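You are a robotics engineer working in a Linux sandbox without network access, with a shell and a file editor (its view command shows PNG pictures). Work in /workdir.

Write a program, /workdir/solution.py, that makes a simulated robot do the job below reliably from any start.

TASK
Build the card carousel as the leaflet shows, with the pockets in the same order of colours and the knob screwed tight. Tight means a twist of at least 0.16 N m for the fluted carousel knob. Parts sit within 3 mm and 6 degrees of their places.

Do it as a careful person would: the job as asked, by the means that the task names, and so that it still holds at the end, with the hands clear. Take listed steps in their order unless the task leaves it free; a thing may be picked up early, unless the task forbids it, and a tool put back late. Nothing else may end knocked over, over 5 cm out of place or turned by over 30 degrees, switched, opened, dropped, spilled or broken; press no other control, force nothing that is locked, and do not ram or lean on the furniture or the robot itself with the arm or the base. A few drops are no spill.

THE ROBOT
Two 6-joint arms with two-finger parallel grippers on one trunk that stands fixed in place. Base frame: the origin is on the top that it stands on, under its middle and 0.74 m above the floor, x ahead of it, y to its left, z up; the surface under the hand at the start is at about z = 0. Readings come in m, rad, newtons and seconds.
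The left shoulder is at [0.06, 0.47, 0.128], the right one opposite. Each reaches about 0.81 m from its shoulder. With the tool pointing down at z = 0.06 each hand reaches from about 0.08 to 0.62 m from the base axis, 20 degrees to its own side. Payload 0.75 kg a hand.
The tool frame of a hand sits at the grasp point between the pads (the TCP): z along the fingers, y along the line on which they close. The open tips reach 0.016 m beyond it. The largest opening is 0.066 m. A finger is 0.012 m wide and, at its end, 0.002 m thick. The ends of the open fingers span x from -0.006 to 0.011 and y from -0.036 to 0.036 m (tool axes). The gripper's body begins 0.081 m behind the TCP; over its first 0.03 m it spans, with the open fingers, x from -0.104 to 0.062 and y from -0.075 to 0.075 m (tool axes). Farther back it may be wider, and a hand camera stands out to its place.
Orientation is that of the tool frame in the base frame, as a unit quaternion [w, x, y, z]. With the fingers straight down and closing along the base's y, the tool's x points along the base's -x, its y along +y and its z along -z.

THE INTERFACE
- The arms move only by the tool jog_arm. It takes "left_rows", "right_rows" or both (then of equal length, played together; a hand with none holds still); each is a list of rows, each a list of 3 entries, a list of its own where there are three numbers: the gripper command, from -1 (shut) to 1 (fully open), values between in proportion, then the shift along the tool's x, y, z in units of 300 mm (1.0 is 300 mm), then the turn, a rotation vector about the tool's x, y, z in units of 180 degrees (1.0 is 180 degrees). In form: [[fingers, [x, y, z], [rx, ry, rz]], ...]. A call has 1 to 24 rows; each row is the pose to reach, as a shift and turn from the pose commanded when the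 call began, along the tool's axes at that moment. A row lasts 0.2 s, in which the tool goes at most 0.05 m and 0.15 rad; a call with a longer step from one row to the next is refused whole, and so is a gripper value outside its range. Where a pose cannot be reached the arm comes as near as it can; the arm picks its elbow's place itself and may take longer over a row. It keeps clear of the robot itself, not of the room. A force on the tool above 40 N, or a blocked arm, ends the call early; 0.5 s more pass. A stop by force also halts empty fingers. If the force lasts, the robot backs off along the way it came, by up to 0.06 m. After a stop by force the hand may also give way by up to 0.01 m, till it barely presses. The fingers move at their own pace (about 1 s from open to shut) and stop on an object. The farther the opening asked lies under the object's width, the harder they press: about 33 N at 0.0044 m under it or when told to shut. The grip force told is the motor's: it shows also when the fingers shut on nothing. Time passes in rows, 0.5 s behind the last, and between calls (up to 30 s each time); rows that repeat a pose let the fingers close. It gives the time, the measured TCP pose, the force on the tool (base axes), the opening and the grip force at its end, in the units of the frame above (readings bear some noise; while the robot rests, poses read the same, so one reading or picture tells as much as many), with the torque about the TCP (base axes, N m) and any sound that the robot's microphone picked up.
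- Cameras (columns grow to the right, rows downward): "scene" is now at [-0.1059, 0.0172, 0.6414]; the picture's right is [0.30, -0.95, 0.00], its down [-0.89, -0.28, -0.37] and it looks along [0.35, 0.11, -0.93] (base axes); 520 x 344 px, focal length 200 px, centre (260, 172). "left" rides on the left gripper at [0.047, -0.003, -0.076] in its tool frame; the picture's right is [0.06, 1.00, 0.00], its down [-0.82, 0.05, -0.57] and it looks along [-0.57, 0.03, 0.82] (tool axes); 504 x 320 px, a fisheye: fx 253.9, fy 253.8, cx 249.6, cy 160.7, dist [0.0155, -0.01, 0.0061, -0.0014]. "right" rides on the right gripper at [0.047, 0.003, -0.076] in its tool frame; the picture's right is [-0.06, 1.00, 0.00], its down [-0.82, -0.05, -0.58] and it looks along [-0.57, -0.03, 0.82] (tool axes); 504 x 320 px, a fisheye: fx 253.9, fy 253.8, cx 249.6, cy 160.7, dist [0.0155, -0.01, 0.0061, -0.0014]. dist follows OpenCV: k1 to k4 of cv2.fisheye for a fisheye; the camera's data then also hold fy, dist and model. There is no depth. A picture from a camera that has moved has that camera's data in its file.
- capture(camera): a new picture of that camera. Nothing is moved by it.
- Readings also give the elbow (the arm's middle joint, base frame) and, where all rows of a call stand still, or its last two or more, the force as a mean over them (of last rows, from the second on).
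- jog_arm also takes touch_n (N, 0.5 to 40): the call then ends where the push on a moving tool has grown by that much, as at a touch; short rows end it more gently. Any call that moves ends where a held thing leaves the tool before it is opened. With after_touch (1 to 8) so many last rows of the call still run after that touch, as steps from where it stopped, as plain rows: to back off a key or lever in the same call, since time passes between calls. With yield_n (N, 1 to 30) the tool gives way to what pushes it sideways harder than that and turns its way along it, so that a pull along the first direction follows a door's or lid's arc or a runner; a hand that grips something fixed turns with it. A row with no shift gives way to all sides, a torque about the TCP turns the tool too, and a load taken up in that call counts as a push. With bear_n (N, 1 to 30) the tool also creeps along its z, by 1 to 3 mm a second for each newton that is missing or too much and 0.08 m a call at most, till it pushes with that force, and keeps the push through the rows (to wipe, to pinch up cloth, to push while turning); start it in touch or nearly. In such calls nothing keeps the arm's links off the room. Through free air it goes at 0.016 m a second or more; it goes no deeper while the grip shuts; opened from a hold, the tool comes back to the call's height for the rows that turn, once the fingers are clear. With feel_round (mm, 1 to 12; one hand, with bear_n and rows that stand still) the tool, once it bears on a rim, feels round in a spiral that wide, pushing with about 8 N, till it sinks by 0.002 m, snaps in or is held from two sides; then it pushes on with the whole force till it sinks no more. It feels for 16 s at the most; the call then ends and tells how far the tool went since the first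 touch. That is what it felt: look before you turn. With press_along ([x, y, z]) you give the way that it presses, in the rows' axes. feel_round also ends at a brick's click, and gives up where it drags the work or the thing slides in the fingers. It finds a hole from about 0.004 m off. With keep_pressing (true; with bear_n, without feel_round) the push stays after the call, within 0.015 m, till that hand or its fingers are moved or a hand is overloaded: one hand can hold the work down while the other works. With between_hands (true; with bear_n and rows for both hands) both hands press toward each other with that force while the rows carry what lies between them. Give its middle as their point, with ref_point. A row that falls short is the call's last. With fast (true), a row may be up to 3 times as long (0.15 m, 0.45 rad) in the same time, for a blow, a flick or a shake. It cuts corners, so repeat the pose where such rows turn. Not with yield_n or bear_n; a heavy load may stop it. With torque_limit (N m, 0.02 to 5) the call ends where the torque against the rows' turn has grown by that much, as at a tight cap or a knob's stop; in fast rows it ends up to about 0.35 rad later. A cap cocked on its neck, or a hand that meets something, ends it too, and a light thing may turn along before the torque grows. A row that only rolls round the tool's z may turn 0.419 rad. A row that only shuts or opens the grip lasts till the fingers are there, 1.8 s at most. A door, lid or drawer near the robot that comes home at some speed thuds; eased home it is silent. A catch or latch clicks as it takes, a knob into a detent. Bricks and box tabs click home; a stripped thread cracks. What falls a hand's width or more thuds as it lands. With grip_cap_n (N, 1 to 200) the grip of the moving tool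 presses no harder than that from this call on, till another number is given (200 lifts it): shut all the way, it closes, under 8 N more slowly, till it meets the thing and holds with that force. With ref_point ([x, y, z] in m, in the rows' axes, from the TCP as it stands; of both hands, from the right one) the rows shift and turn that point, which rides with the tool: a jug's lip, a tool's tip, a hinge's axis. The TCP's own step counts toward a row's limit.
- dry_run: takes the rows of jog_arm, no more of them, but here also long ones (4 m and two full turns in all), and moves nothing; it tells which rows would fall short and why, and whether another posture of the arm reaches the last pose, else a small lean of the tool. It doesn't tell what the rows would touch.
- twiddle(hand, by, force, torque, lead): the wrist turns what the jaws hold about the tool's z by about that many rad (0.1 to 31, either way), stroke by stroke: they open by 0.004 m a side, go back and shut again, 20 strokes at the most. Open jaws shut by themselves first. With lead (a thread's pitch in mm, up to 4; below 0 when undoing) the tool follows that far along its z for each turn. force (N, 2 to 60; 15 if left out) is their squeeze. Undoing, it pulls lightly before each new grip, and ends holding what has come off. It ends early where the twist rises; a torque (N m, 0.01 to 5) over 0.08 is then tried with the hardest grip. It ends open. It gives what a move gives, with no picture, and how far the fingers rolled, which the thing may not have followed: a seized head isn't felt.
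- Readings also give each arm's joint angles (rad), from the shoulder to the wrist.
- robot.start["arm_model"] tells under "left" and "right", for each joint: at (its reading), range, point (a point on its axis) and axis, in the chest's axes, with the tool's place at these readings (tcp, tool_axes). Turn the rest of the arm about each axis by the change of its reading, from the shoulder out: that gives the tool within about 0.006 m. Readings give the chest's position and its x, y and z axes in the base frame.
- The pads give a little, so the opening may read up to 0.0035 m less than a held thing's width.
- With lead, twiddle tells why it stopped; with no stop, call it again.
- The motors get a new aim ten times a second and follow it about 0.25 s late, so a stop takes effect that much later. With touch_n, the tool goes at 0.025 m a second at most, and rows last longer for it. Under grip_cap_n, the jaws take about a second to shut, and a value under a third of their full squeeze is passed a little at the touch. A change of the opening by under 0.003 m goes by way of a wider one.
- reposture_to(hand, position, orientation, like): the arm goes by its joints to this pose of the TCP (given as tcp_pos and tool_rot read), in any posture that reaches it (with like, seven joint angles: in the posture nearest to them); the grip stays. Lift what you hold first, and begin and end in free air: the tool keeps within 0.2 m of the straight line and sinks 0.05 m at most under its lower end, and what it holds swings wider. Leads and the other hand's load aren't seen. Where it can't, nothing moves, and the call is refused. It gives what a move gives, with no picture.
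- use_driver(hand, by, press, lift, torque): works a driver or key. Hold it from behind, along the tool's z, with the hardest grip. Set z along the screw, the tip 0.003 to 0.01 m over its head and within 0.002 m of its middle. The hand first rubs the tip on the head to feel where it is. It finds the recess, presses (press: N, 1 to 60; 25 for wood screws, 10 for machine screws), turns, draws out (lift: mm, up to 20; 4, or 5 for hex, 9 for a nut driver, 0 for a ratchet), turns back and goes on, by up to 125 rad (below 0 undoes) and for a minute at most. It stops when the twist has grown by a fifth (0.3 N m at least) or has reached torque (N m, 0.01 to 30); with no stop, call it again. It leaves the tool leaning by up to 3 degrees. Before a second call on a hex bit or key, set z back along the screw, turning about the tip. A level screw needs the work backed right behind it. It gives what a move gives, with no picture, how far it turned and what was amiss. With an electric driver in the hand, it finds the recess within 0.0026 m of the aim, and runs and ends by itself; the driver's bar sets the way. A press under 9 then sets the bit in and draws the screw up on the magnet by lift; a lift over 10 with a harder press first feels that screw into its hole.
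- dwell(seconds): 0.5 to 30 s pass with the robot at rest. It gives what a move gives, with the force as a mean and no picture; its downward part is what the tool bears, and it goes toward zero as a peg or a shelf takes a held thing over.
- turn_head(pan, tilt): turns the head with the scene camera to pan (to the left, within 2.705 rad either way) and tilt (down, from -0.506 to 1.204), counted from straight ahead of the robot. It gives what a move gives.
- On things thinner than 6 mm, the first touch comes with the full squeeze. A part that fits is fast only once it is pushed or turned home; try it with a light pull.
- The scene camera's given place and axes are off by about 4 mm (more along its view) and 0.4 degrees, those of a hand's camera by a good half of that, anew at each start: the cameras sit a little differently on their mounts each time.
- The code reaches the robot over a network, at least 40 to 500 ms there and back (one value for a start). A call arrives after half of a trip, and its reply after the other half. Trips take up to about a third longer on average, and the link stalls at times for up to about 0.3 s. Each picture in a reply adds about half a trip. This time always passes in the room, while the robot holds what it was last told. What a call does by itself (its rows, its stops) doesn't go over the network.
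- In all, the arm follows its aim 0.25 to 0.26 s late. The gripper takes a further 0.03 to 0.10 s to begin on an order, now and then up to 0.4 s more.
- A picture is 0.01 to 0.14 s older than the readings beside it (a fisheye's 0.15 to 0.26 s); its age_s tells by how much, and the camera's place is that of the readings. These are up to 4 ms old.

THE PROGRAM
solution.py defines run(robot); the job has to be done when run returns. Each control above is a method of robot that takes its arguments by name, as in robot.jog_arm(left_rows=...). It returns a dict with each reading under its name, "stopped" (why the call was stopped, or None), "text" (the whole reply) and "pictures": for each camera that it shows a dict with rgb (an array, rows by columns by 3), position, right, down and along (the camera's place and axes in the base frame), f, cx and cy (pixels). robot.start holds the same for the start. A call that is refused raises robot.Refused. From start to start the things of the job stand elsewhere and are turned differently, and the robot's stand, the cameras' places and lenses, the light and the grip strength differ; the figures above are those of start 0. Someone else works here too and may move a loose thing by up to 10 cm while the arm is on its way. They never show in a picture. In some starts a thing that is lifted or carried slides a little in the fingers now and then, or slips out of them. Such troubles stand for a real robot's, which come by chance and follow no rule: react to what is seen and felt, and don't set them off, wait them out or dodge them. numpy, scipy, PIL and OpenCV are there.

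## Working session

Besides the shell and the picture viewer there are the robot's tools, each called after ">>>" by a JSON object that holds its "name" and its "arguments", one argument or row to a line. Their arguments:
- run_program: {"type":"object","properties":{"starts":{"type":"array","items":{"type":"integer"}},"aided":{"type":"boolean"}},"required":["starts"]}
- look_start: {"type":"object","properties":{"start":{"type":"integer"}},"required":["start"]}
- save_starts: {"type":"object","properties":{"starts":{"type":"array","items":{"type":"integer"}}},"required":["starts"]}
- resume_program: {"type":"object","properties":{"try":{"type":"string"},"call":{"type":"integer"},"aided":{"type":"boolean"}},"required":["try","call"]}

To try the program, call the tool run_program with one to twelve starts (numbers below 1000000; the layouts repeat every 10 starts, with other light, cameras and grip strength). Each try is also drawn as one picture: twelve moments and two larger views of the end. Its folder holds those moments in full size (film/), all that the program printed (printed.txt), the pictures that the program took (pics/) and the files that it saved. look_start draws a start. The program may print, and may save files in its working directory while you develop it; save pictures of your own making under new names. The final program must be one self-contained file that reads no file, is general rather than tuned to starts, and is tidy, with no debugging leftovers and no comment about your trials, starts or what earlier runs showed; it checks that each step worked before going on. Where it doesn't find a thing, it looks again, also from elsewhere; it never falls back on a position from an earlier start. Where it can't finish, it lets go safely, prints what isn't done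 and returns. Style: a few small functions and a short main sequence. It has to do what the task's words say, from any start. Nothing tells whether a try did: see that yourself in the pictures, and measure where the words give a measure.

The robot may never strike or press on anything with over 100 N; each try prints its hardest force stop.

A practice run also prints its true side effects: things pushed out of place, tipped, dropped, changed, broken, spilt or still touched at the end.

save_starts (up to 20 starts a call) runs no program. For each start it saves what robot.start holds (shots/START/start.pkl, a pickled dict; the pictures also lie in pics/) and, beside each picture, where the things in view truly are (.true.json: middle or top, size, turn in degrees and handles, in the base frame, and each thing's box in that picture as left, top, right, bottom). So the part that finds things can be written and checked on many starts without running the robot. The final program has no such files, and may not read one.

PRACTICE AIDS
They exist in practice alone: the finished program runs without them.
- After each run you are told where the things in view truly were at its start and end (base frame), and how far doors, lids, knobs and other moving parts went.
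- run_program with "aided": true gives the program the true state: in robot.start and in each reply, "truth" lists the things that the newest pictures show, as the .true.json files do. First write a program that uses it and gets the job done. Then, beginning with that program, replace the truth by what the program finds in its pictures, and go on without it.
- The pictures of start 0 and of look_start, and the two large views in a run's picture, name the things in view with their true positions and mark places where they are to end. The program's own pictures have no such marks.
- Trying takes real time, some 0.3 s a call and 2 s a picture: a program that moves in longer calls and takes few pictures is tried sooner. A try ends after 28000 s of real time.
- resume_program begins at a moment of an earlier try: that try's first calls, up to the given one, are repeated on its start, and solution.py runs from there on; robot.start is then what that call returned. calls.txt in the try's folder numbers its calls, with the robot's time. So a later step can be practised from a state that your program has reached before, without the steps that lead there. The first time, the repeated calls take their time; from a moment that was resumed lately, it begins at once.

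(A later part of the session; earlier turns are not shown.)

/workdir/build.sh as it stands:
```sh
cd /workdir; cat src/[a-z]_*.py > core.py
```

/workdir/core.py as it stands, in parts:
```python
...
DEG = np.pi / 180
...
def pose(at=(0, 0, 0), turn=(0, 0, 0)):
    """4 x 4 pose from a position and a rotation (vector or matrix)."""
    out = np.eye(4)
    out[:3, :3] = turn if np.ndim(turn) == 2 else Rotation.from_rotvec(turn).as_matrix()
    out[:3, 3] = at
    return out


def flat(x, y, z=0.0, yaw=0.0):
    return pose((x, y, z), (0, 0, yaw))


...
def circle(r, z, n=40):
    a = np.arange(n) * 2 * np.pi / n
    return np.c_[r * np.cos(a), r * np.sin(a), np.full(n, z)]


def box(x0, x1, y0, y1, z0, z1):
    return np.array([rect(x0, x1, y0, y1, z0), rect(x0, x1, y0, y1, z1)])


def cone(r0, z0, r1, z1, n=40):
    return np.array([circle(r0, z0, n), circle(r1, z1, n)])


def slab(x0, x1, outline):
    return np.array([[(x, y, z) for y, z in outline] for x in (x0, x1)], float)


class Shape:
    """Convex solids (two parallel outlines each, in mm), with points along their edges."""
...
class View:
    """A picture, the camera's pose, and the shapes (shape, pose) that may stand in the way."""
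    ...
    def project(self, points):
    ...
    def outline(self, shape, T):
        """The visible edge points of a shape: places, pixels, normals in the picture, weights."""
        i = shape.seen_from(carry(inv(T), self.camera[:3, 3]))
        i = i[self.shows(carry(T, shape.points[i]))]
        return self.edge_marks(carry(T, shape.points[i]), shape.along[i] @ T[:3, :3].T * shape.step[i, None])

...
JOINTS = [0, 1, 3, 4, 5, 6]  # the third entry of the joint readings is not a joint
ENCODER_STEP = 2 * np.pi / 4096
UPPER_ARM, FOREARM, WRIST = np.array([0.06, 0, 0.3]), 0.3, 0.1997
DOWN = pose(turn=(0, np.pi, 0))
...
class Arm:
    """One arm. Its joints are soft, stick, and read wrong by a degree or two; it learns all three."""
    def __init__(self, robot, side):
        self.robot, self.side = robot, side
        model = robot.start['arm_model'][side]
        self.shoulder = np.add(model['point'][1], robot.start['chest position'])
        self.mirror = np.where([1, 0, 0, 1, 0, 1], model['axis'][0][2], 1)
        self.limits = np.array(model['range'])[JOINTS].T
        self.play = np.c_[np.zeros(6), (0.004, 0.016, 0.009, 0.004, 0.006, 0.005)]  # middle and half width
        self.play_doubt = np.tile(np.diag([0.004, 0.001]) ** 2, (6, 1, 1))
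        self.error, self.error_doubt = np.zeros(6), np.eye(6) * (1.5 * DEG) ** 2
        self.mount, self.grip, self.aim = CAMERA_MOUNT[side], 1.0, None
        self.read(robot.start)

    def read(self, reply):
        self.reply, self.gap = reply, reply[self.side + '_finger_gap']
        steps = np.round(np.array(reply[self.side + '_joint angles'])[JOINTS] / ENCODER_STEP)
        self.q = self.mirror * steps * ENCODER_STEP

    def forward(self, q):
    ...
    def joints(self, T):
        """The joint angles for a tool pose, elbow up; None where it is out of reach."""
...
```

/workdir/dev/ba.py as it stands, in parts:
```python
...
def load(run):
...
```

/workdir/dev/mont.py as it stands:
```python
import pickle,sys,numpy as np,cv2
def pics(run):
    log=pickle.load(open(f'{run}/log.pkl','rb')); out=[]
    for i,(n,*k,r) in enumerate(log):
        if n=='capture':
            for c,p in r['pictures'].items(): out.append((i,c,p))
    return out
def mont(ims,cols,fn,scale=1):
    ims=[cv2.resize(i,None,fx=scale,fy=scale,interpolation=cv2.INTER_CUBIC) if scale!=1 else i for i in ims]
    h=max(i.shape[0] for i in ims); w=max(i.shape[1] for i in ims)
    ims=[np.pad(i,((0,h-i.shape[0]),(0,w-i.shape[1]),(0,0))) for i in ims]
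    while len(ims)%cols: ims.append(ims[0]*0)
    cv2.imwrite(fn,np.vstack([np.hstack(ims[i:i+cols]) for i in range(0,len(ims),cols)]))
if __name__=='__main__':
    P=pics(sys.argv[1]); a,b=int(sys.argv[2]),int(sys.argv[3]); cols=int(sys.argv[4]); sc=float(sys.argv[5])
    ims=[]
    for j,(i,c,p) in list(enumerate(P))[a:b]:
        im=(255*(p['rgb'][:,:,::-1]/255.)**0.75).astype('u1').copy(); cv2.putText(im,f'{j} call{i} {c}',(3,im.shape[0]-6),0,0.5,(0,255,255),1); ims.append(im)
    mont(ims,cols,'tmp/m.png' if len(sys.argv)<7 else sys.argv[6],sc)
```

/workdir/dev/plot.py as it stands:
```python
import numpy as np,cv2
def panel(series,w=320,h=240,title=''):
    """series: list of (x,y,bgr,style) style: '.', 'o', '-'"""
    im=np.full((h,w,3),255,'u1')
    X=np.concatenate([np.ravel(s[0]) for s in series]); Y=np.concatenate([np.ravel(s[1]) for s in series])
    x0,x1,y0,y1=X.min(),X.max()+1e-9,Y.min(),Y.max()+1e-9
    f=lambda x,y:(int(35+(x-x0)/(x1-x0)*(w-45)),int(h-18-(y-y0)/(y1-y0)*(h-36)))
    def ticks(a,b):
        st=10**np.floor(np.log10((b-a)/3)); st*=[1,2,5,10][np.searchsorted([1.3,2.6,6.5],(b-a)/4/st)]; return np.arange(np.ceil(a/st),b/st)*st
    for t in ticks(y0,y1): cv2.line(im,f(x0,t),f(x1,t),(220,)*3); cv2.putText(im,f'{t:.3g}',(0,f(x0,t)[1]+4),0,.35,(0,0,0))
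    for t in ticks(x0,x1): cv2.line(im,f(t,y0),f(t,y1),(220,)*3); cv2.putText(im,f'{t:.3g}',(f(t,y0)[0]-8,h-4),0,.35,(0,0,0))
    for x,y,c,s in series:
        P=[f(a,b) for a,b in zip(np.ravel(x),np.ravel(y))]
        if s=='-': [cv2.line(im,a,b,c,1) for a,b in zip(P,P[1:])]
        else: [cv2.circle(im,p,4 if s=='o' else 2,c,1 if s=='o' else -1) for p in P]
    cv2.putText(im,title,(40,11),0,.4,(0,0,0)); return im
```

```bash
cd /workdir && python3 - <<'E'
import re
s=open('src/c_arm.py').read()
s=s.replace("""        steps = np.round(np.array(reply[self.side + '_joint angles'])[JOINTS] / ENCODER_STEP)
        self.q = self.mirror * steps * ENCODER_STEP
""","""        turn = Rotation.from_quat(np.roll(reply[self.side + '_tool_rot'], -1)).as_matrix()
        self.q = self.joints(pose(reply[self.side + '_tcp_pos'], turn))
""").replace("ENCODER_STEP = 2 * np.pi / 4096\n","").replace("        self.mirror = np.where([1, 0, 0, 1, 0, 1], model['axis'][0][2], 1)\n","")
open('src/c_arm.py','w').write(s)
E
sh build.sh
cat > tmp/t_fr.py <<'E'
import sys,pickle; sys.path[:0]=['.','dev']
from core import *
from plot import panel; from mont import mont
class R: pass
def series(run,side):
    log=pickle.load(open(run+'/log.pkl','rb')); r=R(); r.start=log[0][2]; a=Arm(r,side); aim=None; out=[]
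    for n,k,rep in log[1:]:
        if n=='reposture_to' and k['hand']==side:
            w,x,y,z=k['orientation']; aim=pose(k['position'],Rotation.from_quat([x,y,z,w]).as_matrix())
        elif n=='jog_arm' and side+'_rows' in k:
            rows=k[side+'_rows']; A=[aim@pose(np.array(s)*.3,np.array(t)*np.pi) for g,s,t in rows]; aim=A[-1]
            b=a.q; a.read(rep); out.append((b,[a.joints(x) for x in A],a.q))
    return out
if __name__=='__main__':
  ims=[]
  for run,side in [(a,b) for a in ('runs/006_start0','runs/006_start1') for b in ('left','right')]:
    D=series(run,side)
    for j in range(6):
        S=[]
        for k,(b,A,q) in enumerate(D):
            if len(A)<5 or abs(A[-2]-A[-3]).max()>1e-6: continue
            w=np.sign(A[-2][j]-A[-1][j])
            if abs(A[-2][j]-A[-1][j])<1e-5: continue
            S.append((k,(A[-2][j]-q[j])*1000,(0,0,255) if w>0 else (255,0,0),'o' if abs(q-b).max()>0.1 else '.'))
        ims.append(panel(S,title=f'{run[-1]} {side} j{j}'))
  D=pickle.load(open('runs/007_start8/data.pkl','rb')); M=series('runs/007_start8','right')[-240:]
  mont(ims,6,'tmp/m.png'); ims=[]
  for i,j in enumerate((0,1,4,5)):
    qc=np.array([m[1][-1] for m in M[60*i:60*i+60]]); q=np.array([m[2] for m in M[60*i:60*i+60]]); n=np.arange(60)
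    for k in range(6): ims.append(panel([(n,(qc[:,k]-qc[-1,k])*1000,(0,0,0),'-'),(n,(q[:,k]-qc[-1,k])*1000,(0,0,255),'.')],title=f'test j{j}: j{k}'))
  mont(ims,6,'tmp/m2.png')
E
python3 tmp/t_fr.py
```

```text
(no output)
```

View /workdir/tmp/m2.png

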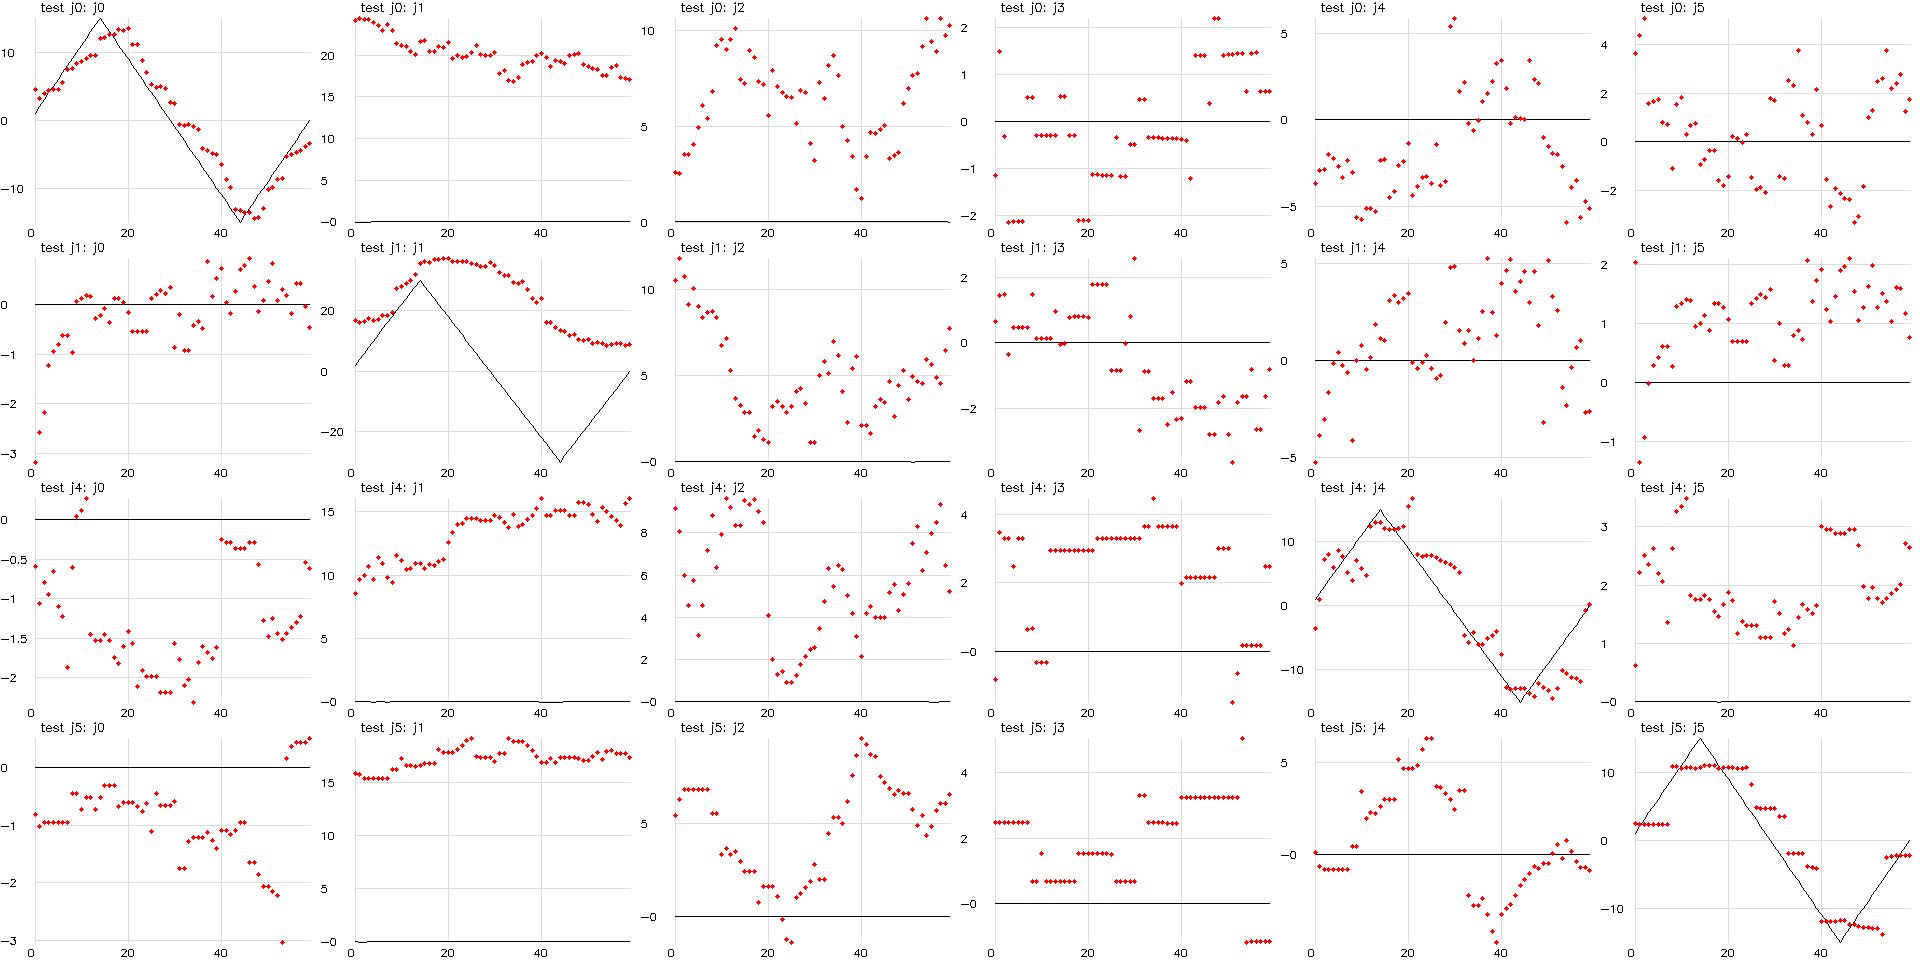

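```bash
cd /workdir && cat > tmp/t_fr4.py <<'E'
import sys; sys.path[:0]=['.','dev','tmp']
from t_fr import *
np.set_printoptions(precision=1,suppress=True,linewidth=200)
for j in range(6):
  for run,side in [(a,b) for a in ('runs/006_start0','runs/006_start1') for b in ('left','right')]:
    X=[];Y=[]
    for b,A,q in series(run,side):
        if len(A)<5 or abs(A[-2]-A[-3]).max()>1e-6 or abs(A[-2][j]-A[-1][j])<1e-5: continue
        if abs(q-b)[j]<0.002: continue
        w=np.sign(A[-2][j]-A[-1][j]); u,f=np.sin(q[1]+.2),np.sin(q[1]+q[2]); r=.306*u+.3*f
        X.append({1:[1,w,r,r*w],2:[1,w,f,f*w]}.get(j,[1,w])); Y.append((A[-2][j]-q[j])*1000)
    X=np.array(X);Y=np.array(Y); c=np.linalg.lstsq(X,Y,rcond=None)[0]; e=Y-X@c
    print(j,run[-1],side,c,'rms',e.std().round(1),'diff rms',np.diff(e).std().round(1),len(Y))
E
python3 tmp/t_fr4.py; python3 dev/mont.py runs/006_start0 0 7 3 1.25
```

```text
0 0 left [0.5 0.5] rms 2.4 diff rms 2.5 36
0 0 right [0.3 1.3] rms 2.5 diff rms 3.2 36
0 1 left [-0.2  2.9] rms 2.2 diff rms 2.6 36
0 1 right [0.1 2.4] rms 3.2 diff rms 3.2 45
1 0 left [  0.    4.6 -47.9  32.5] rms 2.8 diff rms 3.2 52
1 0 right [  5.    2.1 -65.3  36.6] rms 2.7 diff rms 3.6 48
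1 1 left [  3.8   4.1 -55.1  36.1] rms 3.4 diff rms 4.6 46
1 1 right [  2.4   5.  -57.1  35.1] rms 3.4 diff rms 5.4 47
2 0 left [  6.1   6.6 -14.3   1.6] rms 3.5 diff rms 4.2 52
2 0 right [-3.5  6.7 -2.7  0.7] rms 3.7 diff rms 4.4 52
2 1 left [-5.2  5.5 -1.6  2.4] rms 4.3 diff rms 4.8 50
2 1 right [-11.1   0.2   4.6   7.3] rms 4.3 diff rms 6.4 54
3 0 left [-0.5  0.2] rms 1.6 diff rms 2.2 35
3 0 right [0.6 1.7] rms 2.5 diff rms 3.4 41
3 1 left [-0.1  1.6] rms 2.0 diff rms 2.6 39
3 1 right [-0.  2.] rms 2.1 diff rms 3.4 39
4 0 left [0.4 2.5] rms 3.3 diff rms 4.0 47
4 0 right [1.4 3.4] rms 2.5 diff rms 2.9 52
4 1 left [-1.1  3.1] rms 3.0 diff rms 3.5 45
4 1 right [0.7 2.3] rms 3.6 diff rms 5.2 52
5 0 left [0.9 0.6] rms 3.4 diff rms 4.3 50
5 0 right [0.8 2.7] rms 3.9 diff rms 4.8 49
5 1 left [-1.3  1.2] rms 3.7 diff rms 5.1 47
5 1 right [-0.6  1.9] rms 4.0 diff rms 5.2 56
```

View /workdir/tmp/m.png

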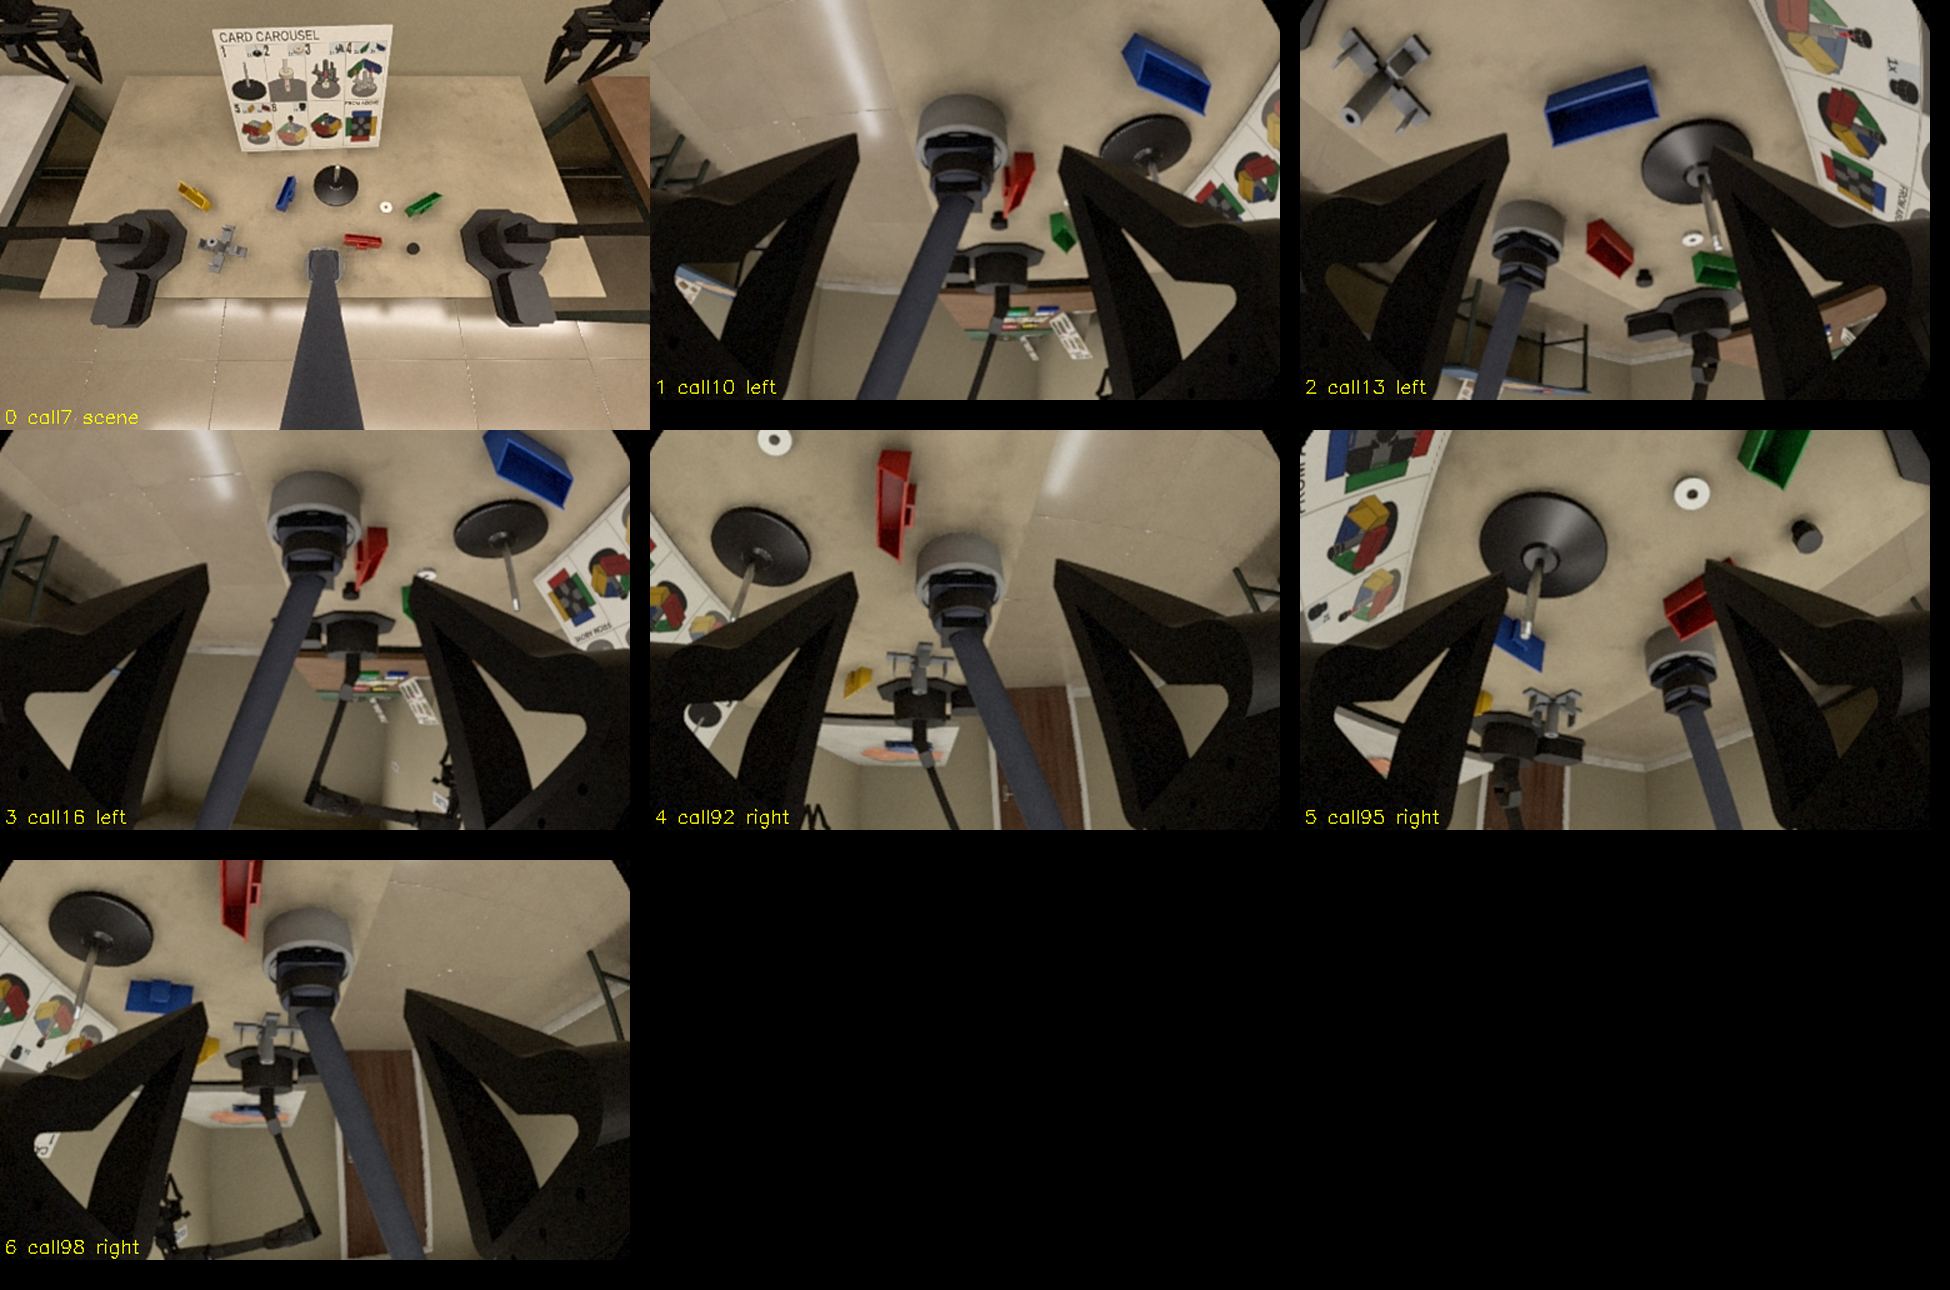

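```bash
cd /workdir && cat > tmp/t_leaf.py <<'E'
import sys,pickle,json; sys.path[:0]=['.','dev']
from core import *
from mont import mont,pics
M=Shape([cone(47,0,47,48,16),box(-34,30,-33,33,48,115),np.array([circle(21,115,8)+(-5,0,0),circle(21,560,8)+(-170,0,0)])],spacing=4)
AB=Shape([cone(108,0,108,18,8),cone(72,18,72,85,12),box(-45,45,-55,55,85,160),box(-215,0,-52,52,0,55)],spacing=5)
def dr(im,v,sh,T,c,s):
    for q in v.outline(sh,T)[1]: cv2.circle(im,tuple(((q+.5)*s-.5).round().astype(int).tolist()),0,c,-1)
ims=[]
for run,idx in (('runs/006_start0',(0,2,5)),('runs/006_start1',(0,1,5))):
  log=pickle.load(open(run+'/log.pkl','rb'))
  for k in idx:
    i,c,p=pics(run)[k]; v=View(p); s=1.25
    im=cv2.resize((255*(p['rgb'][:,:,::-1]/255.)**.6).astype('u1'),None,fx=s,fy=s,interpolation=cv2.INTER_CUBIC)
    dr(im,v,M,np.eye(4),(0,255,255),s)
    for y in (.47,-.47): dr(im,v,AB,flat(.06,y),(255,0,255),s)
    for t in log[0][2]['truth']:
        if t['name']=='leaflet':
            dr(im,v,Shape([slab(-210,210,[(-96,0),(-95,0),(38,265),(37,265)])],spacing=4),flat(*t['centre'][:2],0,t['yaw']*DEG),(0,0,255),s)
    if c=='scene':
        for x in np.arange(-.2,.7,.05):
            for y in (0.1,-.1): q=(v.project(np.array([x,y,0]))*s).astype(int); cv2.circle(im,tuple(q.tolist()),2,(0,255,0) if round(x*20)%4 else (255,0,0),-1)
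    ims.append(im)
mont(ims,3,'tmp/m.png')
E
python3 tmp/t_leaf.py; grep -h -A8 leaflet shots/1*/pics/*.true.json shots/8/pics/*.true.json | tr -d ' \n' | cut -c1-600; cat shots/1/pics/000_scene.true.json | tr -d ' \n' | cut -c1-1800
```

```text
{"time_s":0.0,"things":[{"name":"carouselfoot","centre":[0.239,-0.035,0.057],"size":[0.132,0.132,0.114],"yaw":-19.0,"tilt":0,"foot_top_z":[0.0,0.114],"box":[45,-36,150,69]},{"name":"whitethrustring","centre":[0.168,-0.173,0.004],"size":[0.032,0.032,0.009],"yaw":40.0,"tilt":0,"foot_top_z":[0.0,0.009],"box":[24,-23,51,8]},{"name":"greycarouselhub","centre":[0.053,0.266,0.035],"size":[0.128,0.128,0.07],"yaw":79.0,"tilt":0,"foot_top_z":[0.0,0.07],"box":[260,-131,376,-55]},{"name":"redcardpocket","centre":[0.066,-0.099,0.025],"size":[0.096,0.034,0.05],"yaw":84.0,"tilt":0,"foot_top_z":[0.0,0.05],"bo
{"time_s":0.0,"things":[{"name":"carouselfoot","centre":[0.122,0.093,0.057],"size":[0.132,0.132,0.114],"yaw":92.0,"tilt":0,"foot_top_z":[0.0,0.114],"box":[193,174,238,217]},{"name":"whitethrustring","centre":[0.157,0.222,0.004],"size":[0.032,0.032,0.009],"yaw":-164.0,"tilt":0,"foot_top_z":[0.0,0.009],"box":[166,184,178,195]},{"name":"greycarouselhub","centre":[0.214,-0.126,0.035],"size":[0.128,0.128,0.07],"yaw":9.0,"tilt":0,"foot_top_z":[0.0,0.07],"box":[263,140,304,179]},{"name":"redcardpocket","centre":[0.247,0.214,0.025],"size":[0.096,0.034,0.05],"yaw":-101.0,"tilt":0,"foot_top_z":[0.0,0.05],"box":[155,152,191,168]},{"name":"yellowcardpocket","centre":[0.242,-0.281,0.025],"size":[0.096,0.034,0.05],"yaw":43.0,"tilt":0,"foot_top_z":[0.0,0.05],"box":[315,131,347,157]},{"name":"bluecardpocket","centre":[0.06,-0.167,0.025],"size":[0.096,0.034,0.05],"yaw":40.0,"tilt":0,"foot_top_z":[0.0,0.05],"box":[292,187,325,218]},{"name":"greencardpocket","centre":[0.196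,0.341,0.025],"size":[0.096,0.034,0.05],"yaw":168.0,"tilt":0,"foot_top_z":[0.0,0.05],"box":[118,161,141,197]},{"name":"flutedcarouselknob","centre":[0.095,0.223,0.014],"size":[0.032,0.032,0.027],"yaw":138.0,"tilt":0,"foot_top_z":[0.0,0.027],"box":[163,202,176,214]}]}
```

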